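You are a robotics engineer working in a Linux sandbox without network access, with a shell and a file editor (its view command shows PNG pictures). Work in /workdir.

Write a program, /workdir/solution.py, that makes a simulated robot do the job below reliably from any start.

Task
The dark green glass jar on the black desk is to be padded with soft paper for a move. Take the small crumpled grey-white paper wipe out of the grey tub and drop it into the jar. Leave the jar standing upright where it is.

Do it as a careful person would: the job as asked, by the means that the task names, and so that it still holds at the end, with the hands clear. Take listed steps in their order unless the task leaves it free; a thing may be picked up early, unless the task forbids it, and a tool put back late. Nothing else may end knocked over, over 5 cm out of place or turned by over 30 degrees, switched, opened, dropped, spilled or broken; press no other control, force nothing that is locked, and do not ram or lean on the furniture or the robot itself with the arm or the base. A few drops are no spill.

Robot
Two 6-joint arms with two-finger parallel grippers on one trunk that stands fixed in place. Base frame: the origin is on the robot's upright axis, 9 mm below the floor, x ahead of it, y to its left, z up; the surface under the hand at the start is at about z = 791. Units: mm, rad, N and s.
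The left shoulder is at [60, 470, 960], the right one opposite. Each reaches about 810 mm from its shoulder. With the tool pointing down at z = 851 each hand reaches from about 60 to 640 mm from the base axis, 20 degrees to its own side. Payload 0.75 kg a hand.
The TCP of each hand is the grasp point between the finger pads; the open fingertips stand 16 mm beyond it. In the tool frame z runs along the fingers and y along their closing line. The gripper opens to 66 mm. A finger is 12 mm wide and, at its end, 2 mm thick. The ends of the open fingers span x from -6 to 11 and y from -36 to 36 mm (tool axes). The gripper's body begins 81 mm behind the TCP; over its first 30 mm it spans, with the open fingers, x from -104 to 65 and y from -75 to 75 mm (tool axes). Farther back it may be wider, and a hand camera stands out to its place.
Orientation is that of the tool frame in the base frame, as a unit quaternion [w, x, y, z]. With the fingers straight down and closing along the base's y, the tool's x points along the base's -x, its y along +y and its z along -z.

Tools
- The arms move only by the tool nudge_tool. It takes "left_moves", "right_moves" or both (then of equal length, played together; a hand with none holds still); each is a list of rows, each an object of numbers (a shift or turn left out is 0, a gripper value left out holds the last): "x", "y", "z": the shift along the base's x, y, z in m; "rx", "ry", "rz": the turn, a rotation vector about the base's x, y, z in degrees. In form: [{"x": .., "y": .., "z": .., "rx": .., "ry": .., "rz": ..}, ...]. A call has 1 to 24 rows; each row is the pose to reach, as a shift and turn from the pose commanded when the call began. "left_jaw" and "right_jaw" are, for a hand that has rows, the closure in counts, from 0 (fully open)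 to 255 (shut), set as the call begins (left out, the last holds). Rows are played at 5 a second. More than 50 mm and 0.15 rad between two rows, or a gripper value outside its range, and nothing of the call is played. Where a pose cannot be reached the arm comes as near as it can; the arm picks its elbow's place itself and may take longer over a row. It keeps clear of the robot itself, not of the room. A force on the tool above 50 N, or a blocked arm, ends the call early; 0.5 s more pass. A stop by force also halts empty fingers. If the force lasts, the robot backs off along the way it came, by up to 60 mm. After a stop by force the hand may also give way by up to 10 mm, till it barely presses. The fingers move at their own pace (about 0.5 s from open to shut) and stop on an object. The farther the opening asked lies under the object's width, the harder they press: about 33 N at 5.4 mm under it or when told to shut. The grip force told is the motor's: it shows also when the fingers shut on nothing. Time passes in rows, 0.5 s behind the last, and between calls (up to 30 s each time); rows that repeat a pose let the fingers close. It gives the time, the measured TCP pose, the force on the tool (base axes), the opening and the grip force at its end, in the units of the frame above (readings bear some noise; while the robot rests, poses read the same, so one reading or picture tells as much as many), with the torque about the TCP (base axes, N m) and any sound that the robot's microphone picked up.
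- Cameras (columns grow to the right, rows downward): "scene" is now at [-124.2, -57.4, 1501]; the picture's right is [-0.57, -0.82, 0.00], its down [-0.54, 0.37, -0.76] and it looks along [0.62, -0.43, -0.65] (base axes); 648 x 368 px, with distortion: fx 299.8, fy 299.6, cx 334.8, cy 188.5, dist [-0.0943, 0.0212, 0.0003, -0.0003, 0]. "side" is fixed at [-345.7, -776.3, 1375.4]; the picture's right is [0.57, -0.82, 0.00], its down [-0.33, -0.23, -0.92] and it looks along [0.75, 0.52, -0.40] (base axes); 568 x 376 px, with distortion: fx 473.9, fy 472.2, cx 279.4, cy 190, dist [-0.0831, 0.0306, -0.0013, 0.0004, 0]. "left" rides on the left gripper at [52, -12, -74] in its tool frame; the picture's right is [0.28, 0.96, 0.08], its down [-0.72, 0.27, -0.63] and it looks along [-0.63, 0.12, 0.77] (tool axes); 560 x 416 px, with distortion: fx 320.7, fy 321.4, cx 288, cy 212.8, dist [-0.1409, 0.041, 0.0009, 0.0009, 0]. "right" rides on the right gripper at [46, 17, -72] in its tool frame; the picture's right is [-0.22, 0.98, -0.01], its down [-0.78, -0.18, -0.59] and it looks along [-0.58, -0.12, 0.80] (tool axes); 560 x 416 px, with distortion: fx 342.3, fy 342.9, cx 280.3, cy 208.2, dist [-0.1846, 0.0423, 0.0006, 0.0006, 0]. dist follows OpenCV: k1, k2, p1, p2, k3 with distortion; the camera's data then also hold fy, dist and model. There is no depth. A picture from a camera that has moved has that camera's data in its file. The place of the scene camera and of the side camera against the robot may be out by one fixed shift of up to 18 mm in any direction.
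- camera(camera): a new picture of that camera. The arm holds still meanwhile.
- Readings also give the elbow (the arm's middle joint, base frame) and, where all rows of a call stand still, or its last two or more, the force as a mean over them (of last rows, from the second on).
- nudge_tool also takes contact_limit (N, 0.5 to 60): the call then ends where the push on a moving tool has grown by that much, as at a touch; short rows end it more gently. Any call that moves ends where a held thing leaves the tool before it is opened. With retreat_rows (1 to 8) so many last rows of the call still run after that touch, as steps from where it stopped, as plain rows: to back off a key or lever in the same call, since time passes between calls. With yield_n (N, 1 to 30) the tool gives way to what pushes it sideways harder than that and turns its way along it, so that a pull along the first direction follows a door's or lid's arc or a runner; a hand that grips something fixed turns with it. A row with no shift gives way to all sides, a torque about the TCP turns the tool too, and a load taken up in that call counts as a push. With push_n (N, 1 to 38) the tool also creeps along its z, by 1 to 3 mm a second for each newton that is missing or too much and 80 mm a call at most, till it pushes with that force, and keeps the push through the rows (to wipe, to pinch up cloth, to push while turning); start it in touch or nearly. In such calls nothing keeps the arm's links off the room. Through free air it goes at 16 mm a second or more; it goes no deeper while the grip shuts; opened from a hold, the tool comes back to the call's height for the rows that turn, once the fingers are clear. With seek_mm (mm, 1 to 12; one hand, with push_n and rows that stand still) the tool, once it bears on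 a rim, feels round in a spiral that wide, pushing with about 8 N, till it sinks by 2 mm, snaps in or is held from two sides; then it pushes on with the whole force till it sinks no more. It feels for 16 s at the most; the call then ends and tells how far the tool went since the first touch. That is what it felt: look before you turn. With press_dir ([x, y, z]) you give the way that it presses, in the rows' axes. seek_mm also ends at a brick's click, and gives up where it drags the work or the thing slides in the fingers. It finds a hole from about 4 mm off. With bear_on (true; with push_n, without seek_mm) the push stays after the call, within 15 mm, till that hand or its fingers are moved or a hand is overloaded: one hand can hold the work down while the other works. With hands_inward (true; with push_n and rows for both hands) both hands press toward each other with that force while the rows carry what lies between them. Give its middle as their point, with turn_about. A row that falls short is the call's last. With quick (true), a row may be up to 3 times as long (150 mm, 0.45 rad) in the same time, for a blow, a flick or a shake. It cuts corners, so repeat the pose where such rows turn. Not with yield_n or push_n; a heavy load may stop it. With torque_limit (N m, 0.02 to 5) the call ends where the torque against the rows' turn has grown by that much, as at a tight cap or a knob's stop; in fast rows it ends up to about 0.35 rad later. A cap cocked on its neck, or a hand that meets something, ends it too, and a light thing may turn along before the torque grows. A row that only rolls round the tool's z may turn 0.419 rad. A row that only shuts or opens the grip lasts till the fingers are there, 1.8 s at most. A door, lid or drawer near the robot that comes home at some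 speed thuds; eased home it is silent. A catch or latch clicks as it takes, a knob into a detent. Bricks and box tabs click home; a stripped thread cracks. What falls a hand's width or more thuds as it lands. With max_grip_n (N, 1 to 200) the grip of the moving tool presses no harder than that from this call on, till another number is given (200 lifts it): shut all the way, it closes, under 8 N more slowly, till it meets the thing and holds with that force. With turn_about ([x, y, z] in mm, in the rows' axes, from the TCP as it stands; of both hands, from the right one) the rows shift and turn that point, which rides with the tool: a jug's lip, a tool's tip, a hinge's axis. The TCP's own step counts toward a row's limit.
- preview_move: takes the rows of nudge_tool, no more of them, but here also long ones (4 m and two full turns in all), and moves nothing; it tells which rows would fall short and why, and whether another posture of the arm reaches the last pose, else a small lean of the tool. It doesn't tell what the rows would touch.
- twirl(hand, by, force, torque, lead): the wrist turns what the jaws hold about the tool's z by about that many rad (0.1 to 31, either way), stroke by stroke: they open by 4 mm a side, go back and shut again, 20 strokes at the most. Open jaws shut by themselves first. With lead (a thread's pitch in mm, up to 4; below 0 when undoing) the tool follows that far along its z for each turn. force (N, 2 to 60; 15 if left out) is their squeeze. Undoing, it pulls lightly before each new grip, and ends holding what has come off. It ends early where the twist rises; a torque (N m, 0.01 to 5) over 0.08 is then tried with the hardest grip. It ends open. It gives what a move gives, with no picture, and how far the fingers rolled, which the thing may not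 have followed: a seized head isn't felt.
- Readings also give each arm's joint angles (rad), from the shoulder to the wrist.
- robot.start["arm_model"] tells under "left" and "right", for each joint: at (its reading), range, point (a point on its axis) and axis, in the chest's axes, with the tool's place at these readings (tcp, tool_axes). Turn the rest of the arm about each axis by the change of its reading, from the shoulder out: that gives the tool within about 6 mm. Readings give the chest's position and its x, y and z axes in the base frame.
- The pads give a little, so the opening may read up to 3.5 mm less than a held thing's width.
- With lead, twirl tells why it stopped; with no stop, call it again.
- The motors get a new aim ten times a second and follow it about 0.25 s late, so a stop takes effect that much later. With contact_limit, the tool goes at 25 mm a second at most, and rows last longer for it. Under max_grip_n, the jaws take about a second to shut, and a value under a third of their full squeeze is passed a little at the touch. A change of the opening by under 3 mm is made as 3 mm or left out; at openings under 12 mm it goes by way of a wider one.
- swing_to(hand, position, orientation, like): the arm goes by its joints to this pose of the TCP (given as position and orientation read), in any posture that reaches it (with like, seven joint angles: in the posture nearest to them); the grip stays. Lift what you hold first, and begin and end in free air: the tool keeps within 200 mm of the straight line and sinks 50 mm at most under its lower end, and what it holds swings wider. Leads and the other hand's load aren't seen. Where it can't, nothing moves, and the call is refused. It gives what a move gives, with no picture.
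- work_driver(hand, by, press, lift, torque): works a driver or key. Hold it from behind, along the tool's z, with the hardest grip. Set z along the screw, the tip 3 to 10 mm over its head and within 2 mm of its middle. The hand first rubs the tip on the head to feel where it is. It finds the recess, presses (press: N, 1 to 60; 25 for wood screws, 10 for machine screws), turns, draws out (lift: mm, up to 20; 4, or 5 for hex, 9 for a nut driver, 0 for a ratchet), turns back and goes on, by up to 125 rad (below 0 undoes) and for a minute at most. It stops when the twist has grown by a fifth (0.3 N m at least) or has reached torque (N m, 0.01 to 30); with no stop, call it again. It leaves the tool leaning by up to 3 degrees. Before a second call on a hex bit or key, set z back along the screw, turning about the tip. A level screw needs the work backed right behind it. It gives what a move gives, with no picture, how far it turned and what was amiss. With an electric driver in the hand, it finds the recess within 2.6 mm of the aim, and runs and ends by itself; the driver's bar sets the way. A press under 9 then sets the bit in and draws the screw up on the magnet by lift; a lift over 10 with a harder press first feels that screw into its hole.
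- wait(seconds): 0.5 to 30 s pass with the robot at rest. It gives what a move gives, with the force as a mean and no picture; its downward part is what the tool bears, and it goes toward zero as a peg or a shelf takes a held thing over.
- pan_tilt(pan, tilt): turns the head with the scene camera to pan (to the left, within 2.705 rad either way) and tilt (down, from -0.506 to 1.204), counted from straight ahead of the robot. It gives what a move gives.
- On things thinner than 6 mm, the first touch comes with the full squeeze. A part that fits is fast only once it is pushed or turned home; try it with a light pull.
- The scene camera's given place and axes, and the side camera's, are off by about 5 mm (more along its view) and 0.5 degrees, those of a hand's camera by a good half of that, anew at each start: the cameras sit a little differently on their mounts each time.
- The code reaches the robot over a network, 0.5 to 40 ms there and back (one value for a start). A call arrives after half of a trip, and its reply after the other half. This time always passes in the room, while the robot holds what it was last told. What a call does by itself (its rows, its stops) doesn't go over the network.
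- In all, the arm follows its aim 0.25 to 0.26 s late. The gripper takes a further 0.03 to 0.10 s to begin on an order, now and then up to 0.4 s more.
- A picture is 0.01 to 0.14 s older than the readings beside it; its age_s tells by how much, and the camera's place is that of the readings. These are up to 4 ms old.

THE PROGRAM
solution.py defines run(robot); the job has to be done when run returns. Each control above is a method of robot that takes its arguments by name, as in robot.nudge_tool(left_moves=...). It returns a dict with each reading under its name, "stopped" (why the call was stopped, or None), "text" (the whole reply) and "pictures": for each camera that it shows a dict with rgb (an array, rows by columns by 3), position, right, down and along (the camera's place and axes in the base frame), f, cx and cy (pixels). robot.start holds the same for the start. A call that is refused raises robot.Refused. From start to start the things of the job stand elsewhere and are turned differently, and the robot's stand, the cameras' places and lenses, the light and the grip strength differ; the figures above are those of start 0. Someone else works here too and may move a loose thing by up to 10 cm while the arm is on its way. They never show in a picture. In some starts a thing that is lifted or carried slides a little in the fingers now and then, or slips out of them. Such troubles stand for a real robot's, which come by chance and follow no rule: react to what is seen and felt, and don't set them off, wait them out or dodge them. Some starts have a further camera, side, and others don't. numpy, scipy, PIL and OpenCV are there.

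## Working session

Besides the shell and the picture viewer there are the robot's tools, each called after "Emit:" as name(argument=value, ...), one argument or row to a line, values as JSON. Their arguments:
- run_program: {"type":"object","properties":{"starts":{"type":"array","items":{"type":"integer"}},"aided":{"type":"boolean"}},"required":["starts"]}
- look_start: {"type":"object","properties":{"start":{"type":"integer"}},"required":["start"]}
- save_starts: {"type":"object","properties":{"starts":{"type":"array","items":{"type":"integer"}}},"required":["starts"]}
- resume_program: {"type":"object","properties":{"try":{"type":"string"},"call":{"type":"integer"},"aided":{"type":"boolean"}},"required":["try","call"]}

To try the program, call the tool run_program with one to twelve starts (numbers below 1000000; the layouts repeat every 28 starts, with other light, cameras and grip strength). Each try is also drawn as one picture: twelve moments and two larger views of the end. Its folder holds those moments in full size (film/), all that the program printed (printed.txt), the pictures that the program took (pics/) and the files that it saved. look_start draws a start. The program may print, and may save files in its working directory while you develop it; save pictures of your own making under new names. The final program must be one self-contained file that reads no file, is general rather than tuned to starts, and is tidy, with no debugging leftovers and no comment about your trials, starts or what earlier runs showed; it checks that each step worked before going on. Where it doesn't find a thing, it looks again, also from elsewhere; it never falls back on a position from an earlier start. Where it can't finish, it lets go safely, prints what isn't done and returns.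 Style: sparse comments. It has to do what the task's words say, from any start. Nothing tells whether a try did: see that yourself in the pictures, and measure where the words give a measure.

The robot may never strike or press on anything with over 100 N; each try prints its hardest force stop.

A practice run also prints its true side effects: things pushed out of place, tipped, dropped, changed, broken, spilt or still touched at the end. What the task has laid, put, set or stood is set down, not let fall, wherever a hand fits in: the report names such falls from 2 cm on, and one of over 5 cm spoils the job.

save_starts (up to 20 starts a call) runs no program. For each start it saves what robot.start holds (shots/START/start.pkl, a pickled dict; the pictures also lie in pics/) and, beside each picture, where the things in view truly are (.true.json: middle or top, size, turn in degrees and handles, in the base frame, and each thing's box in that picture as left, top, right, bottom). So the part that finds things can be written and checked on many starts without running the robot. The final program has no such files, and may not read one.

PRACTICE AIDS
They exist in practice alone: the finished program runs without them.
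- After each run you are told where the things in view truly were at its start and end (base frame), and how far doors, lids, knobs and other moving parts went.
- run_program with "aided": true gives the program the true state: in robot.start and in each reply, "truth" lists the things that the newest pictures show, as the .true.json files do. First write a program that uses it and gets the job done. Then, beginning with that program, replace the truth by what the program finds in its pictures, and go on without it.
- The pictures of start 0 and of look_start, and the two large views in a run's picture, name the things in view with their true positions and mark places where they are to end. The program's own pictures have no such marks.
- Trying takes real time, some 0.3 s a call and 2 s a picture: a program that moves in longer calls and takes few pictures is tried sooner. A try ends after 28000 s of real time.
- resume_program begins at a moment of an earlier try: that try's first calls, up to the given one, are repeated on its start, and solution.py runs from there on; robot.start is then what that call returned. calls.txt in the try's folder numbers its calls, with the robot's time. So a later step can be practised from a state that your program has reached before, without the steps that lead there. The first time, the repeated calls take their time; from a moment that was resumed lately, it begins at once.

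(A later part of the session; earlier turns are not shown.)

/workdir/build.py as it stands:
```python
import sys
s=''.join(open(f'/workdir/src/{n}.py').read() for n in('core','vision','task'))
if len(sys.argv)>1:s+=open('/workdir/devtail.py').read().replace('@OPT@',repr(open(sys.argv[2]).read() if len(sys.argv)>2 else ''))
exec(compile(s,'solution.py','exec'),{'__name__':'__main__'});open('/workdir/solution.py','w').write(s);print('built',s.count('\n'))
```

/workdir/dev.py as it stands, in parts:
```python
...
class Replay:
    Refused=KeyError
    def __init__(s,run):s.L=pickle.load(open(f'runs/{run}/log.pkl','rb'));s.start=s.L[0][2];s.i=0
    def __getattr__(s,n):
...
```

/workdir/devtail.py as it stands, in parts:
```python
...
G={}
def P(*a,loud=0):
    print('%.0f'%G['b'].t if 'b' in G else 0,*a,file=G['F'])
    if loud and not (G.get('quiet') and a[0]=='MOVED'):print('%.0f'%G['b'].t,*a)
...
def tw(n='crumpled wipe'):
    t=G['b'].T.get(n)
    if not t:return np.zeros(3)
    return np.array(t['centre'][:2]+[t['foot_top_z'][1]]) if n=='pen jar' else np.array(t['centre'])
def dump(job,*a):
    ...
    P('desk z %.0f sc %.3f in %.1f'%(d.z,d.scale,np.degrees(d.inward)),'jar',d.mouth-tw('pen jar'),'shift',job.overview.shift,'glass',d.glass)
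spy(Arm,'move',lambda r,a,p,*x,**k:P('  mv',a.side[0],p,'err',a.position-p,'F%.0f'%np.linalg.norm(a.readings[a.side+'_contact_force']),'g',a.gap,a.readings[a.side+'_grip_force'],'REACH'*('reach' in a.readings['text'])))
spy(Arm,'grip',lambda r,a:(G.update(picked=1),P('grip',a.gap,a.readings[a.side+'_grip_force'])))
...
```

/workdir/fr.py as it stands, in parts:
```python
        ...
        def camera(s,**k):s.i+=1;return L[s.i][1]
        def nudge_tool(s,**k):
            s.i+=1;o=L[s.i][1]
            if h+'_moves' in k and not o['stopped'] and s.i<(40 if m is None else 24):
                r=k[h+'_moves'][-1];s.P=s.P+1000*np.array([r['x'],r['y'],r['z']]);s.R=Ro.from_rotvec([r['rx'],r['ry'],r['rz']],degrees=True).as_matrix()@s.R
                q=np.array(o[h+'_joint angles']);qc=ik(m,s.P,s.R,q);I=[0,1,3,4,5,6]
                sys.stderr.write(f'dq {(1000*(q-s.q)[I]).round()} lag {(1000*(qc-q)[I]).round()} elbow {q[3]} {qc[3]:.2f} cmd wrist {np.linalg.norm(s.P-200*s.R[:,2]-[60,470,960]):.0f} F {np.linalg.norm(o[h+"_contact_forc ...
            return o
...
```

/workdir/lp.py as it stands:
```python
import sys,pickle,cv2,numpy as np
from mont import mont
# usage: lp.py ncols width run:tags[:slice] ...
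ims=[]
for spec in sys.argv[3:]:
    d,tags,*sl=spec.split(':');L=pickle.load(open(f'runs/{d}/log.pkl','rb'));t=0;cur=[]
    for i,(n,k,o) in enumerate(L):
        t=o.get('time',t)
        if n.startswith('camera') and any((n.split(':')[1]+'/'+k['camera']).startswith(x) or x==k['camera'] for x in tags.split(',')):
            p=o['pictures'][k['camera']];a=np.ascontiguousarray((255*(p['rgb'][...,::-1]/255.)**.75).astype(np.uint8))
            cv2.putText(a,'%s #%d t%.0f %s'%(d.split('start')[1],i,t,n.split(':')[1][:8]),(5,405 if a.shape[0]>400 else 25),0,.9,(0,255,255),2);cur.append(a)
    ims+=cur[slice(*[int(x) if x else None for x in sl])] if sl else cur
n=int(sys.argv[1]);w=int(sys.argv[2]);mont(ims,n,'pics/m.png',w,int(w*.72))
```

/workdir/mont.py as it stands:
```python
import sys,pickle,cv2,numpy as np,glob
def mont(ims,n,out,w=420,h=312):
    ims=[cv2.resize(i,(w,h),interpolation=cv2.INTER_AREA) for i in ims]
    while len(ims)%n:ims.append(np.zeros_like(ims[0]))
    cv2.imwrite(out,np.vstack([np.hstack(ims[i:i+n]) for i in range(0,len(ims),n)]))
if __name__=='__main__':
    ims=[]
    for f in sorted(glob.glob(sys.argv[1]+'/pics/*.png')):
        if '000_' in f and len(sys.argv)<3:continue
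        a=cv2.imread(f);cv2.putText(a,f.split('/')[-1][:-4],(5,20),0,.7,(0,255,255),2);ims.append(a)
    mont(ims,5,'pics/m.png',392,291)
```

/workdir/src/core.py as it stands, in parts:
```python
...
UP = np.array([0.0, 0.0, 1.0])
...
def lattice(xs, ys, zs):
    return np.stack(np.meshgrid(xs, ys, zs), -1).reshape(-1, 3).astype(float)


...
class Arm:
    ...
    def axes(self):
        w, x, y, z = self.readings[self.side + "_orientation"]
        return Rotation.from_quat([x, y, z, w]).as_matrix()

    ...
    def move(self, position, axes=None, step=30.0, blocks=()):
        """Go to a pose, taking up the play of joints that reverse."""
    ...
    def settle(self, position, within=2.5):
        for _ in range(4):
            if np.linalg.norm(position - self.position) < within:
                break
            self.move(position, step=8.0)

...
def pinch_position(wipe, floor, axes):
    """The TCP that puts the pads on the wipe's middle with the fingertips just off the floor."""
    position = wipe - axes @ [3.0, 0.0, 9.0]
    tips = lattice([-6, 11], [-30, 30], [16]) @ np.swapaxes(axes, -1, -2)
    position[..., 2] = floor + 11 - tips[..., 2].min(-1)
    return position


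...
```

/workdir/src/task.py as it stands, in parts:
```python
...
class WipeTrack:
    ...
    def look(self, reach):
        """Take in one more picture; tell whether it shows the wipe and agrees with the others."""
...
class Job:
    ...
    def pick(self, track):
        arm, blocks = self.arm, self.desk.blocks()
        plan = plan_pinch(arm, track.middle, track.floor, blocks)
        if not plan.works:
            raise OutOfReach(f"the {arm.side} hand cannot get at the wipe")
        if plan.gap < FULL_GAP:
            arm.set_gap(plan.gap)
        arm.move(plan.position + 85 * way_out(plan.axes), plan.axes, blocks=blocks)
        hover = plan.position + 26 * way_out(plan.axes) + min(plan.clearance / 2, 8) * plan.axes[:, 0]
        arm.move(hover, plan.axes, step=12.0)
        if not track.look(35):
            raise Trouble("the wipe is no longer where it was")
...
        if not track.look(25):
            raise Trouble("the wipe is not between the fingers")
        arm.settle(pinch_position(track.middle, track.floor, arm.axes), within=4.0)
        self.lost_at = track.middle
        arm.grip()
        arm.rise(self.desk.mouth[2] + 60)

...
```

```bash
cd /workdir && cat > opt_touch.py <<'EOF'
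old_grip=Arm.grip
def grip(a):
    if not G.get('touched'):
        G['touched']=1;b=G['b'];p0=a.position;G['quiet']=1
        def nd(z,gap):
            a.readings.update(b.nudge_tool(**{a.side+'_moves':[{'z':z/1000}]*2,a.side+'_jaw':int(255*(1-gap/66))}))
        st=lambda:np.r_[tw('grey parts tub')[:2],tw()[:2]]
        nd(22,66);nd(-14,66);gap=66
        for i in range(30):
            nd(-1.5,gap);s0=st();gap=124-gap;nd(0,gap);d=np.abs(st()-s0)
            P('  touch',a.position,d)
            if d[:2].max()>=2 or (d[2:].max()>=2 and 'grey parts tub' not in b.T):break
        P('CONTACT',a.position-p0);b.log.append(('contact:x',{},dict(a.readings)));b.camera(camera=a.side)
        q=a.position;nd(20,66);a.slack=np.zeros(3);a.settle(q+9*UP)
    old_grip(a)
Arm.grip=grip
ATTEMPTS=2
EOF
sed -i "s/    if loud:print/    if loud and not (G.get('quiet') and a[0]=='MOVED'):print/" devtail.py
python - <<'EOF'
s=open('/workdir/src/task.py').read()
s=s.replace('''        arm.settle(pinch_position(track.middle, track.floor, arm.axes))
        if not''','''        pinch = pinch_position(track.middle, track.floor, arm.axes)
        aside = (pinch - arm.position) @ arm.axes[:, 1]
        if abs(aside) > 6:
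            arm.move(arm.position + aside * arm.axes[:, 1], step=8.0)
        arm.settle(pinch)
        if not''')
open('/workdir/src/task.py','w').write(s)
EOF
python build.py dev opt_touch.py
```

```text
built 1127
```

Emit:
run_program(
  starts=[0,2,4,7,13,15,20,23,26,27],
  aided=true,
)

```text
start 0: the program ran to its end; ended at 85 s after 74 calls; force stops 0; side effects: none; picture: runs/013_start0/film.png
truly, at the start (base frame, mm): crumpled wipe middle [377.0, -635.0, 806.0]; pen jar middle [700.0, -565.0, 854.0], turned 37.0 degrees; grey parts tub middle [343.0, -645.0, 837.0], turned -130.0 degrees; set list middle [603.0, -359.0, 791.0], its own corners [[548.0, -183.0, 791.0], [418.0, -362.0, 793.0], [658.0, -536.0, 791.0], [787.0, -356.0, 791.0]], 100% lying open; coiled data cable middle [558.0, -564.0, 793.0]
truly, at the end (base frame, mm): crumpled wipe middle [552.0, -570.0, 807.0]; pen jar middle [700.0, -565.0, 854.0], turned 37.0 degrees; grey parts tub middle [341.0, -641.0, 837.0], turned -129.0 degrees; coiled data cable middle [559.0, -563.0, 793.0]; computer mouse middle [125.0, -833.0, 810.0], turned -94.0 degrees; note block middle [328.0, -935.0, 832.0], turned -103.0 degrees; set list middle [603.0, -359.0, 791.0], its own corners [[548.0, -183.0, 791.0], [418.0, -362.0, 793.0], [658.0, -536.0, 791.0], [787.0, -356.0, 791.0]], 100% lying open
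truly, parts that move: synthesizer high a sharp key turns from 0 (shut) to 4 (open) degrees: -0 at the start, -0 to -0 on the way, -0 at the end; synthesizer high b key turns from 0 (shut) to 4 (open) degrees: -0 at the start, -0 to -0 on the way, -0 at the end; synthesizer volume knob turns from 0 (shut) to 270 (open) degrees: 0 at the start, 0 to 0 on the way, 0 at the end; synthesizer tempo knob turns from 0 (shut) to 270 (open) degrees: 0 at the start, 0 to 0 on the way, 0 at the end; synthesizer high g sharp key turns from 0 (shut) to 4 (open) degrees: -0 at the start, -0 to -0 on the way, -0 at the end; synthesizer high a key turns from 0 (shut) to 4 (open) degrees: -0 at the start, -0 to -0 on the way, -0 at the end; synthesizer high g key turns from 0 (shut) to 4 (open) degrees: -0 at the start, -0 to -0 on the way, -0 at the end; synthesizer high f sharp key turns from 0 (shut) to 4 (open) degrees: -0 at the start, -0 to -0 on the way, -0 at the end
54 TROUBLE Slipped('the wipe is not in the fingers')
85 TROUBLE Trouble('the wipe is not in sight')
Not done: the wipe has not been put into the jar (the wipe is not in sight).

start 2: the program ran to its end; ended at 89 s after 70 calls; force stops 0; side effects: none; picture: runs/013_start2/film.png
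truly, at the start (base frame, mm): crumpled wipe middle [402.0, -119.0, 775.0]; pen jar middle [600.0, 148.0, 823.0], turned -166.0 degrees; grey parts tub middle [385.0, -149.0, 805.0], turned -85.0 degrees; set list middle [370.0, 231.0, 761.0], its own corners [[210.0, 318.0, 760.0], [243.0, 102.0, 762.0], [531.0, 145.0, 761.0], [498.0, 361.0, 761.0]], 100% lying open; synthesizer high b key middle [357.0, 428.0, 868.0], turned to -0.0 degrees (shut 0.0, open 4.0); coiled data cable middle [536.0, 78.0, 762.0]; computer mouse middle [367.0, -404.0, 779.0], turned -129.0 degrees; synthesizer high a sharp key middle [400.0, 444.0, 878.0], turned to -0.0 degrees (shut 0.0, open 4.0); synthesizer high a key middle [355.0, 452.0, 868.0], turned to -0.0 degrees (shut 0.0, open 4.0); synthesizer high g sharp key middle [398.0, 468.0, 878.0], turned to -0.0 degrees (shut 0.0, open 4.0); synthesizer high g key middle [353.0, 477.0, 868.0], turned to -0.0 degrees (shut 0.0, open 4.0); synthesizer power switch middle [520.0, 442.0, 959.0], turned to -0.0 degrees (shut 0.0, open 50.0); synthesizer volume knob middle [475.0, 468.0, 919.0], turned to 0.0 degrees (shut 0.0, open 270.0)
truly, at the end (base frame, mm): crumpled wipe middle [381.0, -90.0, 775.0]; pen jar middle [600.0, 148.0, 823.0], turned -166.0 degrees; grey parts tub middle [385.0, -144.0, 805.0], turned -85.0 degrees; coiled data cable middle [536.0, 78.0, 762.0]; set list middle [370.0, 231.0, 761.0], its own corners [[210.0, 318.0, 760.0], [243.0, 102.0, 762.0], [531.0, 145.0, 761.0], [498.0, 361.0, 761.0]], 100% lying open; computer mouse middle [367.0, -404.0, 779.0], turned -129.0 degrees; book middle [161.0, -569.0, 726.0], turned 7.0 degrees; note block middle [558.0, -359.0, 797.0], turned -63.0 degrees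; laptop enter button middle [514.0, -721.0, 817.0], slid to -0.0 (shut 0.0, open 3.0); laptop middle [551.0, -595.0, 808.0], turned -115.0 degrees; laptop riser middle [551.0, -595.0, 781.0], turned -115.0 degrees; drinking glass middle [613.0, 278.0, 824.0], turned -92.0 degrees; arm lamp light switch middle [470.0, -792.0, 805.0], turned to -0.0 degrees (shut 0.0, open 50.0)
truly, parts that move: synthesizer high b key turns from 0 (shut) to 4 (open) degrees: -0 at the start, -0 to -0 on the way, -0 at the end; synthesizer high a sharp key turns from 0 (shut) to 4 (open) degrees: -0 at the start, -0 to -0 on the way, -0 at the end; synthesizer high a key turns from 0 (shut) to 4 (open) degrees: -0 at the start, -0 to -0 on the way, -0 at the end; synthesizer high g sharp key turns from 0 (shut) to 4 (open) degrees: -0 at the start, -0 to -0 on the way, -0 at the end; synthesizer high g key turns from 0 (shut) to 4 (open) degrees: -0 at the start, -0 to -0 on the way, -0 at the end; synthesizer power switch turns from 0 (shut) to 50 (open) degrees: -0 at the start, -0 to -0 on the way, -0 at the end; synthesizer volume knob turns from 0 (shut) to 270 (open) degrees: 0 at the start, 0 to 0 on the way, 0 at the end; synthesizer high f key turns from 0 (shut) to 4 (open) degrees: -0 at the start, -0 to -0 on the way, -0 at the end
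61 TROUBLE Trouble('the jar is not in sight')
74 TROUBLE Trouble('the jar is not in sight')
Not done: the wipe has not been put into the jar (the jar is not in sight).

start 4: the program ran to its end; ended at 136 s after 123 calls; force stops 0; side effects: none; picture: runs/013_start4/film.png
truly, at the start (base frame, mm): crumpled wipe middle [705.0, 221.0, 807.0]; pen jar middle [632.0, 596.0, 856.0], turned -46.0 degrees; synthesizer high b key middle [324.0, 637.0, 903.0], turned to -0.0 degrees (shut 0.0, open 4.0); synthesizer high a key middle [307.0, 655.0, 903.0], turned to -0.0 degrees (shut 0.0, open 4.0); synthesizer high a sharp key middle [350.0, 677.0, 913.0], turned to -0.0 degrees (shut 0.0, open 4.0); synthesizer high g key middle [290.0, 674.0, 903.0], turned to -0.0 degrees (shut 0.0, open 4.0); synthesizer high g sharp key middle [333.0, 696.0, 913.0], turned to -0.0 degrees (shut 0.0, open 4.0); synthesizer power switch middle [448.0, 751.0, 997.0], turned to -0.0 degrees (shut 0.0, open 50.0); synthesizer volume knob middle [395.0, 744.0, 955.0], turned to 0.0 degrees (shut 0.0, open 270.0); synthesizer high f sharp key middle [315.0, 715.0, 913.0], turned to -0.0 degrees (shut 0.0, open 4.0); synthesizer high f key middle [273.0, 693.0, 903.0], turned to -0.0 degrees (shut 0.0, open 4.0); set list middle [459.0, 486.0, 792.0], its own corners [[274.0, 455.0, 792.0], [437.0, 300.0, 794.0], [644.0, 517.0, 792.0], [481.0, 672.0, 792.0]], 100% lying open; synthesizer high e key middle [256.0, 712.0, 903.0], turned to -0.0 degrees (shut 0.0, open 4.0); synthesizer tempo knob middle [431.0, 789.0, 1000.0], turned to 0.0 degrees (shut 0.0, open 270.0); synthesizer high d sharp key middle [281.0, 752.0, 913.0], turned to -0.0 degrees (shut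 0.0, open 4.0); orange patch cable source plug middle [456.0, 807.0, 1182.0], turned -48.0 degrees
truly, at the end (base frame, mm): crumpled wipe middle [658.0, 260.0, 807.0]; pen jar middle [632.0, 596.0, 856.0], turned -46.0 degrees; grey parts tub middle [692.0, 213.0, 837.0], turned -47.0 degrees; coiled data cable middle [630.0, 422.0, 794.0]; set list middle [459.0, 486.0, 792.0], its own corners [[274.0, 455.0, 792.0], [437.0, 300.0, 794.0], [644.0, 517.0, 792.0], [481.0, 672.0, 792.0]], 100% lying open; note block middle [976.0, 152.0, 835.0], turned -14.0 degrees
truly, parts that move: synthesizer high b key turns from 0 (shut) to 4 (open) degrees: -0 at the start, -0 to -0 on the way, -0 at the end; synthesizer high a key turns from 0 (shut) to 4 (open) degrees: -0 at the start, -0 to -0 on the way, -0 at the end; synthesizer high a sharp key turns from 0 (shut) to 4 (open) degrees: -0 at the start, -0 to -0 on the way, -0 at the end; synthesizer high g key turns from 0 (shut) to 4 (open) degrees: -0 at the start, -0 to -0 on the way, -0 at the end; synthesizer high g sharp key turns from 0 (shut) to 4 (open) degrees: -0 at the start, -0 to -0 on the way, -0 at the end; synthesizer power switch turns from 0 (shut) to 50 (open) degrees: -0 at the start, -0 to -0 on the way, -0 at the end; synthesizer volume knob turns from 0 (shut) to 270 (open) degrees: 0 at the start, 0 to 0 on the way, 0 at the end; synthesizer high f sharp key turns from 0 (shut) to 4 (open) degrees: -0 at the start, -0 to -0 on the way, -0 at the end
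57 TROUBLE Slipped('the wipe is not in the fingers')
122 TROUBLE Trouble('the jar does not stay in sight')
Not done: the wipe has not been put into the jar (the jar does not stay in sight).

start 7: the program ran to its end; ended at 99 s after 80 calls; force stops 0; side effects: scrap on the floor; picture: runs/013_start7/film.png
truly, at the start (base frame, mm): crumpled wipe middle [378.0, -33.0, 701.0]; pen jar middle [571.0, 211.0, 742.0], turned 165.0 degrees; grey parts tub middle [361.0, -61.0, 729.0], turned -87.0 degrees; modular synth power switch middle [602.0, 448.0, 1025.0], turned to -0.0 degrees (shut 0.0, open 50.0); orange patch cable source plug middle [545.0, 500.0, 1028.0], turned -88.0 degrees; synthesizer high b key middle [361.0, 460.0, 782.0], turned to -0.0 degrees (shut 0.0, open 4.0); synthesizer high a sharp key middle [401.0, 473.0, 791.0], turned to -0.0 degrees (shut 0.0, open 4.0); set list middle [365.0, 283.0, 686.0], its own corners [[224.0, 367.0, 685.0], [245.0, 171.0, 687.0], [506.0, 198.0, 685.0], [485.0, 394.0, 685.0]], 100% lying open; computer mouse middle [396.0, -259.0, 704.0], turned -76.0 degrees; synthesizer volume knob middle [469.0, 492.0, 828.0], turned to 0.0 degrees (shut 0.0, open 270.0); synthesizer high a key middle [360.0, 482.0, 782.0], turned to -0.0 degrees (shut 0.0, open 4.0); synthesizer tempo knob middle [518.0, 501.0, 868.0], turned to 0.0 degrees (shut 0.0, open 270.0); synthesizer high g sharp key middle [400.0, 495.0, 791.0], turned to -0.0 degrees (shut 0.0, open 4.0); synthesizer high g key middle [359.0, 505.0, 782.0], turned to -0.0 degrees (shut 0.0, open 4.0); coiled data cable middle [492.0, 121.0, 687.0]; synthesizer high f sharp key middle [399.0, 517.0, 791.0], turned to -0.0 degrees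 (shut 0.0, open 4.0)
truly, at the end (base frame, mm): crumpled wipe middle [322.0, 540.0, 0.0]; pen jar middle [571.0, 211.0, 742.0], turned 165.0 degrees; grey parts tub middle [357.0, -56.0, 729.0], turned -89.0 degrees; travel flask middle [384.0, -748.0, 1023.0], turned -88.0 degrees; coiled data cable middle [493.0, 122.0, 687.0]; set list middle [365.0, 283.0, 686.0], its own corners [[224.0, 367.0, 685.0], [245.0, 171.0, 687.0], [506.0, 198.0, 685.0], [485.0, 394.0, 685.0]], 100% lying open; computer mouse middle [396.0, -259.0, 704.0], turned -76.0 degrees; laptop enter button middle [457.0, -581.0, 736.0], slid to -0.0 (shut 0.0, open 3.0); arm lamp light switch middle [415.0, -644.0, 726.0], turned to -0.0 degrees (shut 0.0, open 50.0); note block middle [544.0, -267.0, 722.0], turned -49.0 degrees; arm lamp shade middle [419.0, -367.0, 1492.0], turned to -0.0 degrees (shut 0.0, open 100.0)
truly, parts that move: modular synth power switch turns from 0 (shut) to 50 (open) degrees: -0 at the start, -0 to -0 on the way, -0 at the end; synthesizer high b key turns from 0 (shut) to 4 (open) degrees: -0 at the start, -0 to -0 on the way, -0 at the end; synthesizer high a sharp key turns from 0 (shut) to 4 (open) degrees: -0 at the start, -0 to -0 on the way, -0 at the end; synthesizer volume knob turns from 0 (shut) to 270 (open) degrees: 0 at the start, 0 to 0 on the way, 0 at the end; synthesizer high a key turns from 0 (shut) to 4 (open) degrees: -0 at the start, -0 to -0 on the way, -0 at the end; synthesizer tempo knob turns from 0 (shut) to 270 (open) degrees: 0 at the start, 0 to 0 on the way, 0 at the end; synthesizer high g sharp key turns from 0 (shut) to 4 (open) degrees: -0 at the start, -0 to -0 on the way, -0 at the end; synthesizer high g key turns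 from 0 (shut) to 4 (open) degrees: -0 at the start, -0 to -0 on the way, -0 at the end
76 TROUBLE Slipped('the wipe is not in the fingers')
99 TROUBLE Trouble('the wipe is not in sight')
Not done: the wipe has not been put into the jar (the wipe is not in sight).

start 13: the program ran to its end; ended at 70 s after 66 calls; force stops 0; side effects: none; picture: runs/013_start13/film.png
truly, at the start (base frame, mm): crumpled wipe middle [648.0, 193.0, 810.0]; pen jar middle [623.0, 597.0, 859.0], turned 108.0 degrees; synthesizer high b key middle [294.0, 631.0, 906.0], turned to -0.0 degrees (shut 0.0, open 4.0); set list middle [419.0, 471.0, 795.0], its own corners [[233.0, 452.0, 795.0], [385.0, 287.0, 797.0], [605.0, 491.0, 795.0], [453.0, 656.0, 795.0]], 100% lying open; synthesizer high a sharp key middle [322.0, 669.0, 916.0], turned to -0.0 degrees (shut 0.0, open 4.0); synthesizer high a key middle [278.0, 650.0, 906.0], turned to -0.0 degrees (shut 0.0, open 4.0); synthesizer high g sharp key middle [306.0, 689.0, 916.0], turned to -0.0 degrees (shut 0.0, open 4.0); synthesizer high g key middle [262.0, 670.0, 906.0], turned to -0.0 degrees (shut 0.0, open 4.0); synthesizer volume knob middle [371.0, 733.0, 958.0], turned to 0.0 degrees (shut 0.0, open 270.0); synthesizer high f sharp key middle [290.0, 709.0, 916.0], turned to -0.0 degrees (shut 0.0, open 4.0); synthesizer high f key middle [246.0, 690.0, 906.0], turned to -0.0 degrees (shut 0.0, open 4.0); synthesizer tempo knob middle [410.0, 776.0, 1003.0], turned to 0.0 degrees (shut 0.0, open 270.0); synthesizer high e key middle [230.0, 710.0, 906.0], turned to -0.0 degrees (shut 0.0, open 4.0); orange patch cable source plug middle [436.0, 792.0, 1185.0], turned -51.0 degrees; synthesizer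 high d sharp key middle [258.0, 749.0, 916.0], turned to -0.0 degrees (shut 0.0, open 4.0); synthesizer release knob middle [329.0, 785.0, 958.0], turned to 0.0 degrees (shut 0.0, open 270.0)
truly, at the end (base frame, mm): crumpled wipe middle [618.0, 604.0, 821.0]; pen jar middle [623.0, 597.0, 859.0], turned 108.0 degrees; set list middle [419.0, 471.0, 795.0], its own corners [[233.0, 452.0, 795.0], [385.0, 287.0, 797.0], [605.0, 491.0, 795.0], [453.0, 656.0, 795.0]], 100% lying open; coiled data cable middle [652.0, 453.0, 797.0]; synthesizer volume knob middle [371.0, 733.0, 958.0], turned to 0.0 degrees (shut 0.0, open 270.0); synthesizer high a sharp key middle [322.0, 669.0, 916.0], turned to -0.0 degrees (shut 0.0, open 4.0); synthesizer tempo knob middle [410.0, 776.0, 1003.0], turned to 0.0 degrees (shut 0.0, open 270.0); synthesizer high b key middle [294.0, 631.0, 906.0], turned to -0.0 degrees (shut 0.0, open 4.0); drinking glass middle [663.0, 729.0, 862.0], turned -15.0 degrees; synthesizer high g sharp key middle [306.0, 689.0, 916.0], turned to -0.0 degrees (shut 0.0, open 4.0); synthesizer high a key middle [278.0, 650.0, 906.0], turned to -0.0 degrees (shut 0.0, open 4.0); synthesizer high f sharp key middle [290.0, 709.0, 916.0], turned to -0.0 degrees (shut 0.0, open 4.0); synthesizer high g key middle [262.0, 670.0, 906.0], turned to -0.0 degrees (shut 0.0, open 4.0); synthesizer spread knob middle [378.0, 815.0, 1003.0], turned to 270.0 degrees (shut 0.0, open 270.0); synthesizer release knob middle [329.0, 785.0, 958.0], turned to 0.0 degrees (shut 0.0, open 270.0); orange patch cable source plug middle [436.0, 792.0, 1185.0], turned -51.0 degrees
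truly, parts that move: synthesizer high b key turns from 0 (shut) to 4 (open) degrees: -0 at the start, -0 to -0 on the way, -0 at the end; synthesizer high a sharp key turns from 0 (shut) to 4 (open) degrees: -0 at the start, -0 to -0 on the way, -0 at the end; synthesizer high a key turns from 0 (shut) to 4 (open) degrees: -0 at the start, -0 to -0 on the way, -0 at the end; synthesizer high g sharp key turns from 0 (shut) to 4 (open) degrees: -0 at the start, -0 to -0 on the way, -0 at the end; synthesizer high g key turns from 0 (shut) to 4 (open) degrees: -0 at the start, -0 to -0 on the way, -0 at the end; synthesizer volume knob turns from 0 (shut) to 270 (open) degrees: 0 at the start, 0 to 0 on the way, 0 at the end; synthesizer high f sharp key turns from 0 (shut) to 4 (open) degrees: -0 at the start, -0 to -0 on the way, -0 at the end; synthesizer high f key turns from 0 (shut) to 4 (open) degrees: -0 at the start, -0 to -0 on the way, -0 at the end
19 MOVED crumpled wipe [648.0, 193.0, 810.0] [652.0, 191.0, 810.0]
19 MOVED grey parts tub [651.0, 157.0, 842.0] [655.0, 155.0, 842.0]
20 MOVED crumpled wipe [654.0, 190.0, 810.0] [658.0, 189.0, 810.0]
20 MOVED grey parts tub [657.0, 154.0, 842.0] [661.0, 153.0, 842.0]
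53 TROUBLE Trouble('the jar is not in sight')
The wipe is in the jar.

start 15: the program ran to its end; ended at 103 s after 82 calls; force stops 0; side effects: scrap on the floor; picture: runs/013_start15/film.png
truly, at the start (base frame, mm): crumpled wipe middle [564.0, 38.0, 790.0]; pen jar middle [767.0, 273.0, 838.0], turned -170.0 degrees; grey parts tub middle [547.0, 7.0, 820.0], turned -85.0 degrees
truly, at the end (base frame, mm): crumpled wipe middle [75.0, 414.0, 13.0]; pen jar middle [767.0, 273.0, 838.0], turned -170.0 degrees; grey parts tub middle [547.0, 10.0, 820.0], turned -85.0 degrees; memory stick middle [703.0, 74.0, 779.0], turned -2.0 degrees; coiled data cable middle [680.0, 217.0, 777.0]; book middle [341.0, -428.0, 741.0], turned 4.0 degrees; set list middle [527.0, 391.0, 775.0], its own corners [[364.0, 476.0, 774.0], [400.0, 258.0, 777.0], [691.0, 306.0, 775.0], [655.0, 524.0, 775.0]], 100% lying open; computer mouse middle [597.0, -238.0, 794.0], turned -32.0 degrees; book middle [335.0, -425.0, 705.0], turned 1.0 degrees; note block middle [708.0, -194.0, 813.0], turned -82.0 degrees; travel flask middle [612.0, -760.0, 1153.0], turned -85.0 degrees
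truly, parts that move: synthesizer high b key turns from 0 (shut) to 4 (open) degrees: -0 at the start, -0 to -0 on the way, -0 at the end; synthesizer high a key turns from 0 (shut) to 4 (open) degrees: -0 at the start, -0 to -0 on the way, -0 at the end; synthesizer high g key turns from 0 (shut) to 4 (open) degrees: -0 at the start, -0 to -0 on the way, -0 at the end; synthesizer high f key turns from 0 (shut) to 4 (open) degrees: -0 at the start, -0 to -0 on the way, -0 at the end; synthesizer high e key turns from 0 (shut) to 4 (open) degrees: -0 at the start, -0 to -0 on the way, -0 at the end; synthesizer high a sharp key turns from 0 (shut) to 4 (open) degrees: -0 at the start, -0 to -0 on the way, -0 at the end; synthesizer high g sharp key turns from 0 (shut) to 4 (open) degrees: -0 at the start, -0 to -0 on the way, -0 at the end; synthesizer high d key turns from 0 (shut) to 4 (open) degrees: -0 at the start, -0 to -0 on the way, -0 at the end
82 TROUBLE Slipped('the wipe is not in the fingers')
103 TROUBLE Trouble('the wipe is not in sight')
Not done: the wipe has not been put into the jar (the wipe is not in sight).

start 20: the program ran to its end; ended at 63 s after 60 calls; force stops 0; side effects: none; picture: runs/013_start20/film.png
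truly, at the start (base frame, mm): crumpled wipe middle [454.0, -549.0, 794.0]; pen jar middle [690.0, -278.0, 843.0], turned 60.0 degrees; synthesizer low e key middle [547.0, 464.0, 890.0], turned to -0.0 degrees (shut 0.0, open 4.0); synthesizer low f key middle [545.0, 439.0, 890.0], turned to -0.0 degrees (shut 0.0, open 4.0); synthesizer low d key middle [550.0, 490.0, 890.0], turned to -0.0 degrees (shut 0.0, open 4.0); synthesizer low g key middle [543.0, 414.0, 890.0], turned to -0.0 degrees (shut 0.0, open 4.0); synthesizer low c key middle [552.0, 515.0, 890.0], turned to -0.0 degrees (shut 0.0, open 4.0); synthesizer low a key middle [540.0, 389.0, 890.0], turned to -0.0 degrees (shut 0.0, open 4.0); synthesizer low b key middle [538.0, 363.0, 890.0], turned to -0.0 degrees (shut 0.0, open 4.0); synthesizer low d sharp key middle [594.0, 473.0, 900.0], turned to -0.0 degrees (shut 0.0, open 4.0); synthesizer low f sharp key middle [590.0, 422.0, 900.0], turned to -0.0 degrees (shut 0.0, open 4.0); synthesizer low c sharp key middle [597.0, 498.0, 900.0], turned to -0.0 degrees (shut 0.0, open 4.0); synthesizer mid c key middle [536.0, 338.0, 890.0], turned to -0.0 degrees (shut 0.0, open 4.0); synthesizer low g sharp key middle [587.0, 397.0, 900.0], turned to -0.0 degrees (shut 0.0, open 4.0); synthesizer mod wheel middle [566.0, 573.0, 888.0], turned to 0.0 degrees (shut 0.0, open 70.0); synthesizer low a sharp key middle [585.0, 372.0, 900.0], turned to -0.0 degrees (shut 0.0, open 4.0)
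truly, at the end (base frame, mm): crumpled wipe middle [692.0, -286.0, 800.0]; pen jar middle [692.0, -278.0, 843.0], turned 60.0 degrees; set list middle [484.0, -191.0, 780.0], its own corners [[337.0, -75.0, 779.0], [332.0, -299.0, 781.0], [631.0, -306.0, 779.0], [636.0, -82.0, 779.0]], 100% lying open; synthesizer low e key middle [547.0, 464.0, 890.0], turned to -0.0 degrees (shut 0.0, open 4.0); synthesizer low f key middle [545.0, 439.0, 890.0], turned to -0.0 degrees (shut 0.0, open 4.0); synthesizer low d key middle [550.0, 490.0, 890.0], turned to -0.0 degrees (shut 0.0, open 4.0); synthesizer low g key middle [543.0, 414.0, 890.0], turned to -0.0 degrees (shut 0.0, open 4.0); synthesizer low c key middle [552.0, 515.0, 890.0], turned to -0.0 degrees (shut 0.0, open 4.0); coiled data cable middle [544.0, -382.0, 781.0]; synthesizer low a key middle [540.0, 389.0, 890.0], turned to -0.0 degrees (shut 0.0, open 4.0); synthesizer low b key middle [538.0, 363.0, 890.0], turned to -0.0 degrees (shut 0.0, open 4.0); synthesizer low d sharp key middle [594.0, 473.0, 900.0], turned to -0.0 degrees (shut 0.0, open 4.0); synthesizer low f sharp key middle [590.0, 422.0, 900.0], turned to -0.0 degrees (shut 0.0, open 4.0); synthesizer low c sharp key middle [597.0, 498.0, 900.0], turned to -0.0 degrees (shut 0.0, open 4.0); synthesizer mid c key middle [536.0, 338.0, 890.0], turned to -0.0 degrees (shut 0.0, open 4.0); synthesizer low g sharp key middle [587.0, 397.0, 900.0], turned to -0.0 degrees (shut 0.0, open 4.0)
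truly, parts that move: synthesizer low e key turns from 0 (shut) to 4 (open) degrees: -0 at the start, -0 to -0 on the way, -0 at the end; synthesizer low f key turns from 0 (shut) to 4 (open) degrees: -0 at the start, -0 to -0 on the way, -0 at the end; synthesizer low d key turns from 0 (shut) to 4 (open) degrees: -0 at the start, -0 to -0 on the way, -0 at the end; synthesizer low g key turns from 0 (shut) to 4 (open) degrees: -0 at the start, -0 to -0 on the way, -0 at the end; synthesizer low c key turns from 0 (shut) to 4 (open) degrees: -0 at the start, -0 to -0 on the way, -0 at the end; synthesizer low a key turns from 0 (shut) to 4 (open) degrees: -0 at the start, -0 to -0 on the way, -0 at the end; synthesizer low b key turns from 0 (shut) to 4 (open) degrees: -0 at the start, -0 to -0 on the way, -0 at the end; synthesizer low d sharp key turns from 0 (shut) to 4 (open) degrees: -0 at the start, -0 to -0 on the way, -0 at the end
The wipe is in the jar.

start 23: the program ran to its end; ended at 80 s after 70 calls; force stops 0; side effects: none; picture: runs/013_start23/film.png
truly, at the start (base frame, mm): crumpled wipe middle [108.0, -947.0, 791.0]; pen jar middle [580.0, -894.0, 840.0], turned -31.0 degrees; bedside lamp middle [522.0, 722.0, 954.0], turned -40.0 degrees; electric guitar low-e peg middle [753.0, 348.0, 1059.0], turned to 165.6 degrees (shut 0.0, open 360.0); set list middle [335.0, -669.0, 777.0], its own corners [[280.0, -492.0, 776.0], [149.0, -672.0, 779.0], [390.0, -846.0, 777.0], [520.0, -666.0, 777.0]], 100% lying open; grey parts tub middle [75.0, -956.0, 821.0], turned -130.0 degrees; coiled data cable middle [345.0, -901.0, 779.0]; bedside lamp light switch middle [501.0, 698.0, 763.0], turned to 50.0 degrees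 (shut 0.0, open 50.0); balled sock middle [376.0, 681.0, 728.0]; synthesizer high b key middle [465.0, -517.0, 886.0], turned to -0.0 degrees (shut 0.0, open 4.0)
truly, at the end (base frame, mm): crumpled wipe middle [573.0, -893.0, 800.0]; pen jar middle [580.0, -894.0, 840.0], turned -31.0 degrees; drinking glass middle [542.0, -800.0, 841.0], turned -125.0 degrees; synthesizer tempo knob middle [629.0, -601.0, 983.0], turned to 0.0 degrees (shut 0.0, open 270.0); synthesizer volume knob middle [580.0, -571.0, 938.0], turned to 0.0 degrees (shut 0.0, open 270.0); modular synth pan knob middle [716.0, -776.0, 1155.0], turned to 135.0 degrees (shut 0.0, open 270.0); coiled data cable middle [345.0, -901.0, 779.0]; bedside lamp middle [522.0, 722.0, 954.0], turned -40.0 degrees; orange patch cable source plug middle [650.0, -623.0, 1163.0], turned -130.0 degrees; synthesizer high a sharp key middle [508.0, -536.0, 896.0], turned to -0.0 degrees (shut 0.0, open 4.0); synthesizer spread knob middle [661.0, -562.0, 983.0], turned to 270.0 degrees (shut 0.0, open 270.0); set list middle [335.0, -669.0, 777.0], its own corners [[280.0, -492.0, 776.0], [149.0, -672.0, 779.0], [390.0, -846.0, 777.0], [520.0, -666.0, 777.0]], 100% lying open; green patch cable free plug middle [722.0, -680.0, 1163.0], turned -130.0 degrees; synthesizer high g sharp key middle [524.0, -517.0, 896.0], turned to -0.0 degrees (shut 0.0, open 4.0); synthesizer high b key middle [465.0, -517.0, 886.0], turned to -0.0 degrees (shut 0.0, open 4.0); modular synth volume knob middle [759.0, -773.0, 1155.0], turned to 0.0 degrees (shut 0.0, open 270.0)
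truly, parts that move: electric guitar low-e peg turns from 0 (shut) to 360 (open) degrees: 165.6 at the start, 165.6 to 165.6 on the way, 165.6 at the end; bedside lamp light switch turns from 0 (shut) to 50 (open) degrees: 50 at the start, 50 to 50 on the way, 50 at the end; synthesizer high b key turns from 0 (shut) to 4 (open) degrees: -0 at the start, -0 to -0 on the way, -0 at the end; synthesizer tempo knob turns from 0 (shut) to 270 (open) degrees: 0 at the start, 0 to 0 on the way, 0 at the end; synthesizer volume knob turns from 0 (shut) to 270 (open) degrees: 0 at the start, 0 to 0 on the way, 0 at the end; modular synth pan knob turns from 0 (shut) to 270 (open) degrees: 135 at the start, 135 to 135 on the way, 135 at the end; synthesizer high a sharp key turns from 0 (shut) to 4 (open) degrees: -0 at the start, -0 to -0 on the way, -0 at the end; synthesizer spread knob turns from 0 (shut) to 270 (open) degrees: 270 at the start, 270 to 270 on the way, 270 at the end
The wipe is in the jar.

start 26: the program ran to its end; ended at 68 s after 56 calls; force stops 0; side effects: none; picture: runs/013_start26/film.png
truly, at the start (base frame, mm): crumpled wipe middle [379.0, -137.0, 784.0]; pen jar middle [640.0, 170.0, 831.0], turned 103.0 degrees; grey parts tub middle [359.0, -167.0, 815.0], turned -90.0 degrees; set list middle [373.0, 211.0, 770.0], its own corners [[220.0, 309.0, 769.0], [237.0, 92.0, 771.0], [526.0, 114.0, 769.0], [509.0, 330.0, 769.0]], 100% lying open; synthesizer high b key middle [374.0, 407.0, 876.0], turned to -0.0 degrees (shut 0.0, open 4.0); synthesizer high a key middle [374.0, 431.0, 876.0], turned to -0.0 degrees (shut 0.0, open 4.0); synthesizer high a sharp key middle [419.0, 419.0, 886.0], turned to -0.0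 degrees (shut 0.0, open 4.0); coiled data cable middle [508.0, 28.0, 771.0]; synthesizer high g key middle [374.0, 456.0, 876.0], turned to -0.0 degrees (shut 0.0, open 4.0); synthesizer high g sharp key middle [418.0, 444.0, 886.0], turned to -0.0 degrees (shut 0.0, open 4.0); synthesizer power switch middle [537.0, 409.0, 967.0], turned to -0.0 degrees (shut 0.0, open 50.0); synthesizer volume knob middle [494.0, 438.0, 927.0], turned to 0.0 degrees (shut 0.0, open 270.0); computer mouse middle [330.0, -384.0, 788.0], turned -99.0 degrees; synthesizer high f sharp key middle [418.0, 469.0, 886.0], turned to -0.0 degrees (shut 0.0, open 4.0); synthesizer high f key middle [374.0, 481.0, 876.0], turned to -0.0 degrees (shut 0.0, open 4.0)
truly, at the end (base frame, mm): crumpled wipe middle [383.0, -105.0, 789.0]; pen jar middle [640.0, 170.0, 831.0], turned 103.0 degrees; grey parts tub middle [354.0, -162.0, 815.0], turned -89.0 degrees; coiled data cable middle [508.0, 28.0, 771.0]; computer mouse middle [330.0, -384.0, 788.0], turned -99.0 degrees; note block middle [500.0, -378.0, 811.0], turned -87.0 degrees; set list middle [373.0, 211.0, 770.0], its own corners [[220.0, 309.0, 769.0], [237.0, 92.0, 771.0], [526.0, 114.0, 769.0], [509.0, 330.0, 769.0]], 100% lying open; laptop middle [491.0, -622.0, 817.0], turned -120.0 degrees; laptop riser middle [491.0, -622.0, 790.0], turned -120.0 degrees; laptop enter button middle [445.0, -744.0, 825.0], slid to -0.0 (shut 0.0, open 3.0); book middle [106.0, -567.0, 736.0], turned 2.0 degrees; travel flask middle [358.0, -925.0, 1142.0], turned -90.0 degrees; arm lamp light switch middle [395.0, -812.0, 814.0], turned to -0.0 degrees (shut 0.0, open 50.0); laptop lid middle [615.0, -692.0, 929.0], turned to 108.1 degrees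 (shut 0.0, open 108.0); monitor lead middle [645.0, -430.0, 785.0]; monitor power button middle [634.0, -497.0, 880.0], slid to -0.0 (shut 0.0, open 3.0)
truly, parts that move: synthesizer high b key turns from 0 (shut) to 4 (open) degrees: -0 at the start, -0 to -0 on the way, -0 at the end; synthesizer high a key turns from 0 (shut) to 4 (open) degrees: -0 at the start, -0 to -0 on the way, -0 at the end; synthesizer high a sharp key turns from 0 (shut) to 4 (open) degrees: -0 at the start, -0 to -0 on the way, -0 at the end; synthesizer high g key turns from 0 (shut) to 4 (open) degrees: -0 at the start, -0 to -0 on the way, -0 at the end; synthesizer high g sharp key turns from 0 (shut) to 4 (open) degrees: -0 at the start, -0 to -0 on the way, -0 at the end; synthesizer power switch turns from 0 (shut) to 50 (open) degrees: -0 at the start, -0 to -0 on the way, -0 at the end; synthesizer volume knob turns from 0 (shut) to 270 (open) degrees: 0 at the start, 0 to 0 on the way, 0 at the end; synthesizer high f sharp key turns from 0 (shut) to 4 (open) degrees: -0 at the start, -0 to -0 on the way, -0 at the end
22 MOVED crumpled wipe [379.0, -137.0, 784.0] [382.0, -145.0, 784.0]
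22 MOVED grey parts tub [359.0, -167.0, 815.0] [362.0, -174.0, 815.0]
35 TROUBLE Slipped('the wipe is not in the fingers')
68 TROUBLE Slipped('the wipe is not in the fingers')
Not done: the wipe has not been put into the jar (the wipe is not in the fingers).

start 27: the program ran to its end; ended at 68 s after 58 calls; force stops 0; side effects: none; picture: runs/013_start27/film.png
truly, at the start (base frame, mm): crumpled wipe middle [426.0, -64.0, 706.0]; pen jar middle [606.0, 200.0, 749.0], turned -144.0 degrees; grey parts tub middle [410.0, -89.0, 732.0], turned -87.0 degrees; synthesizer high b key middle [403.0, 428.0, 789.0], turned to -0.0 degrees (shut 0.0, open 4.0); orange patch cable source plug middle [587.0, 469.0, 1033.0], turned -87.0 degrees; synthesizer high a sharp key middle [443.0, 441.0, 798.0], turned to -0.0 degrees (shut 0.0, open 4.0); synthesizer high a key middle [402.0, 450.0, 789.0], turned to -0.0 degrees (shut 0.0, open 4.0); set list middle [409.0, 252.0, 693.0], its own corners [[268.0, 334.0, 692.0], [291.0, 139.0, 695.0], [550.0, 169.0, 693.0], [528.0, 364.0, 693.0]], 100% lying open; modular synth power switch middle [644.0, 418.0, 1030.0], turned to -0.0 degrees (shut 0.0, open 50.0); synthesizer high g sharp key middle [442.0, 463.0, 798.0], turned to -0.0 degrees (shut 0.0, open 4.0); synthesizer high g key middle [401.0, 472.0, 789.0], turned to -0.0 degrees (shut 0.0, open 4.0); synthesizer volume knob middle [510.0, 461.0, 835.0], turned to 0.0 degrees (shut 0.0, open 270.0); synthesizer high f sharp key middle [441.0, 485.0, 798.0], turned to -0.0 degrees (shut 0.0, open 4.0); synthesizer high f key middle [400.0, 494.0, 789.0], turned to -0.0 degrees (shut 0.0, open 4.0); synthesizer tempo knob middle [560.0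, 470.0, 874.0], turned to 0.0 degrees (shut 0.0, open 270.0); computer mouse middle [382.0, -318.0, 711.0], turned -60.0 degrees
truly, at the end (base frame, mm): crumpled wipe middle [602.0, 208.0, 711.0]; pen jar middle [606.0, 200.0, 749.0], turned -144.0 degrees; set list middle [409.0, 252.0, 693.0], its own corners [[268.0, 334.0, 692.0], [291.0, 139.0, 695.0], [550.0, 169.0, 693.0], [528.0, 364.0, 693.0]], 100% lying open; coiled data cable middle [538.0, 91.0, 695.0]; synthesizer high a sharp key middle [443.0, 441.0, 798.0], turned to -0.0 degrees (shut 0.0, open 4.0); synthesizer high b key middle [403.0, 428.0, 789.0], turned to -0.0 degrees (shut 0.0, open 4.0); synthesizer volume knob middle [510.0, 461.0, 835.0], turned to 0.0 degrees (shut 0.0, open 270.0); drinking glass middle [688.0, 266.0, 758.0], turned -60.0 degrees; synthesizer high a key middle [402.0, 450.0, 789.0], turned to -0.0 degrees (shut 0.0, open 4.0); synthesizer tempo knob middle [560.0, 470.0, 874.0], turned to 0.0 degrees (shut 0.0, open 270.0); synthesizer high g sharp key middle [442.0, 463.0, 798.0], turned to -0.0 degrees (shut 0.0, open 4.0); synthesizer high g key middle [401.0, 472.0, 789.0], turned to -0.0 degrees (shut 0.0, open 4.0); synthesizer high f sharp key middle [441.0, 485.0, 798.0], turned to -0.0 degrees (shut 0.0, open 4.0); modular synth power switch middle [644.0, 418.0, 1030.0], turned to -0.0 degrees (shut 0.0, open 50.0); travel flask middle [435.0, -772.0, 1029.0], turned -87.0 degrees; orange patch cable source plug middle [587.0, 469.0, 1033.0], turned -87.0 degrees
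truly, parts that move: synthesizer high b key turns from 0 (shut) to 4 (open) degrees: -0 at the start, -0 to -0 on the way, -0 at the end; synthesizer high a sharp key turns from 0 (shut) to 4 (open) degrees: -0 at the start, -0 to -0 on the way, -0 at the end; synthesizer high a key turns from 0 (shut) to 4 (open) degrees: -0 at the start, -0 to -0 on the way, -0 at the end; modular synth power switch turns from 0 (shut) to 50 (open) degrees: -0 at the start, -0 to -0 on the way, -0 at the end; synthesizer high g sharp key turns from 0 (shut) to 4 (open) degrees: -0 at the start, -0 to -0 on the way, -0 at the end; synthesizer high g key turns from 0 (shut) to 4 (open) degrees: -0 at the start, -0 to -0 on the way, -0 at the end; synthesizer volume knob turns from 0 (shut) to 270 (open) degrees: 0 at the start, 0 to 0 on the way, 0 at the end; synthesizer high f sharp key turns from 0 (shut) to 4 (open) degrees: -0 at the start, -0 to -0 on the way, -0 at the end
The wipe is in the jar.
```

```bash
cd /workdir && cat > an1.py <<'EOF'
exec(open('dev.py').read())
for s in (0,2,4,7,13,15,20,23,26,27):
    run=f'013_start{s}';L=pickle.load(open(f'runs/{run}/log.pkl','rb'));txt=open(f'runs/{run}/out.txt').read().split('\n')
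    i=[k for k,l in enumerate(txt) if 'CONTACT' in l][0];look=[l for l in txt[:i] if 'look' in l][-1];side='right' if s in(0,20,23) else 'left'
    rd=dict(L[0][2]);a=Arm(Replay(run),side,rd);tr=[];on=False
    for n,k,o in L[1:]:
        if n.startswith('contact'):
            on=True;tips=(a.position+lattice([-6,11],[-30,30],[16])@a.axes.T)[:,2].min();dz=T['pen jar']['foot_top_z'][0]
            print(s,look[13:],'|',txt[i][3:],'tip-desk %.1f'%(tips-dz),'sc %.3f'%((dz-9)/750),[l for l in txt if 'pinch' in l][0][8:]);continue
        T=o['T']
        if n.startswith('nudge'):
            rd.update(o)
            if on and a.gap<20 and len(tr)<7:tr.append('%s%s F%.1f'%(n[11:14],((T['crumpled wipe']['centre']-a.position)@a.axes).round().astype(int).tolist(),rd[side+'_grip_force']))
    print('    ',' '.join(tr).replace(', ',','))
EOF
python an1.py
```

```text
0 5 [ 1.3 -1.8 -3.4] r20.9 m1.2 tool [ 6.3  1.2 11.6] | CONTACT [ 4.7 -0.8 -2.2] tip-desk 4.1 sc 1.043  [-27.  10.  -0.] 66.0 clr 47
     pic[19,1,13] F0.9 pic[19,0,16] F0.9 pic[20,-1,16] F1.5 dro[24,-2,14] F0.0 dro[25,-2,16] F0.2 sur[-233,260,286] F0.1 sur[-182,344,287] F0.1
2 5 [ 6.  -6.7 -6.5] r21.7 m1.1 tool [ 5.1 -0.9 16.7] | CONTACT [ 1.3 -2.4 -0.9] tip-desk 5.0 sc 1.001  [-60.  33.   0.] 66.0 clr 26
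     pic[22,3,12] F0.1 pic[23,3,13] F1.8 pic[23,2,13] F1.8 pic[22,3,13] F2.0 dro[22,-1,14] F1.6 jar[22,-1,14] F1.6 jar[23,-2,13] F1.4
4 5 [  9.   -3.8 -12. ] r22.0 m1.6 tool [ 9.3  3.1 13.3] | CONTACT [ 6.   3.3 -0.4] tip-desk -0.7 sc 1.044  [-21.  38.   0.] 66.0 clr 20
     pic[28,-1,5] F0.0 pic[28,-1,5] F0.0 rec[54,-1,81] F0.1 rec[63,-1,172] F0.0 sur[-307,-448,322] F0.0 pic[14,3,-6] F3.0 pic[14,3,-6] F1.5
7 5 [ 3.8  2.1 -0.7] r19.6 m0.5 tool [ 3.1  0.9 16.8] | CONTACT [ 1.  -4.6 -8.6] tip-desk 5.9 sc 0.901  [-58.  10.   0.] 66.0 clr 38
     pic[19,-2,20] F0.1 pic[20,-1,20] F0.1 rec[20,-1,20] F0.3 rec[20,-1,20] F0.5 sur[21,4,20] F0.4
13 5 [ -0.7 -10.6  -6.8] r22.4 m2.2 tool [ 2.6  0.8 17.8] | CONTACT [ 2.   0.9 -0.2] tip-desk 6.1 sc 1.048  [-25.  25.   0.] 66.0 clr 39
     pic[8,9,16] F3.7 pic[8,7,16] F2.7 pic[8,7,17] F2.9 dro[2,-5,25] F2.9 jar[2,-4,25] F2.9 jar[1,-6,25] F2.6 jar[1,-3,24] F2.8
15 5 [-4.4 -1.4 -0.2] r21.0 m0.8 tool [ 4.9 -0.8 14.9] | CONTACT [ 0.2 -3.9 -7.3] tip-desk 3.8 sc 1.021  [-41.  25.  -0.] 66.0 clr 32
     pic[17,2,20] F1.1 pic[16,2,21] F1.0 pic[17,2,21] F1.2 dro[16,0,22] F0.5 jar[15,0,22] F0.8 jar[16,-1,23] F0.5 jar[15,0,22] F0.3
20 5 [ 0.8 -1.3 -6.2] r21.2 m1.0 tool [ 4.9  0.5 14.4] | CONTACT [ 3.  -0.3 -2. ] tip-desk 4.1 sc 1.027  [-11.  10.  -0.] 66.0 clr 42
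     pic[12,0,12] F1.2 pic[13,-2,14] F1.7 pic[13,-3,15] F2.2 dro[15,-6,12] F1.7 jar[16,-5,13] F1.1 cen[16,-5,13] F1.2 cen[16,-4,13] F1.7
23 5 [ 2.2 10.7 -2.5] r21.9 m1.2 tool [ 4.8  0.5 14.7] | CONTACT [ 0.3 -5.5 -9.3] tip-desk 0.5 sc 1.023  [-84.  10.   0.] 66.0 clr 38
     pic[10,0,13] F0.8 pic[11,0,14] F1.6 pic[11,0,14] F1.4 dro[16,2,13] F2.0 dro[16,2,13] F2.3 cen[15,2,12] F1.2 cen[16,3,12] F1.5
26 5 [ -3.7  -6.3 -12.4] r21.4 m2.3 tool [ 4.3  1.2 16.7] | CONTACT [-1.5  0.8  0.1] tip-desk -0.8 sc 1.013  [-62.  35.  -0.] 66.0 clr 23
     pic[19,2,13] F0.5 pic[18,1,13] F0.1 pic[42,-7,94] F0.1 rec[61,-6,160] F0.0 sur[-116,-598,353] F0.0 pic[23,-3,2] F0.6 pic[23,-5,3] F0.4
27 5 [ 2.6  2.2 -5.3] r19.5 m0.7 tool [ 3.6  0.6 15. ] | CONTACT [ 2.2 -2.2 -0.1] tip-desk 3.3 sc 0.912  [-55.  25.  -0.] 66.0 clr 26
     pic[5,-1,12] F2.2 pic[6,-1,12] F3.1 pic[6,0,12] F3.3 dro[9,4,11] F0.8 jar[8,4,12] F2.9 cen[8,3,12] F2.4 cen[8,4,12] F1.4
```

```bash
cd /workdir && python lp.py 6 320 013_start2:pick:1:3 013_start2:jar:0:4 013_start7:pick:1:3 013_start7:jar,centre:0:4 013_start15:pick:1:3 013_start15:jar,centre:0:4
```

```text
(no output)
```

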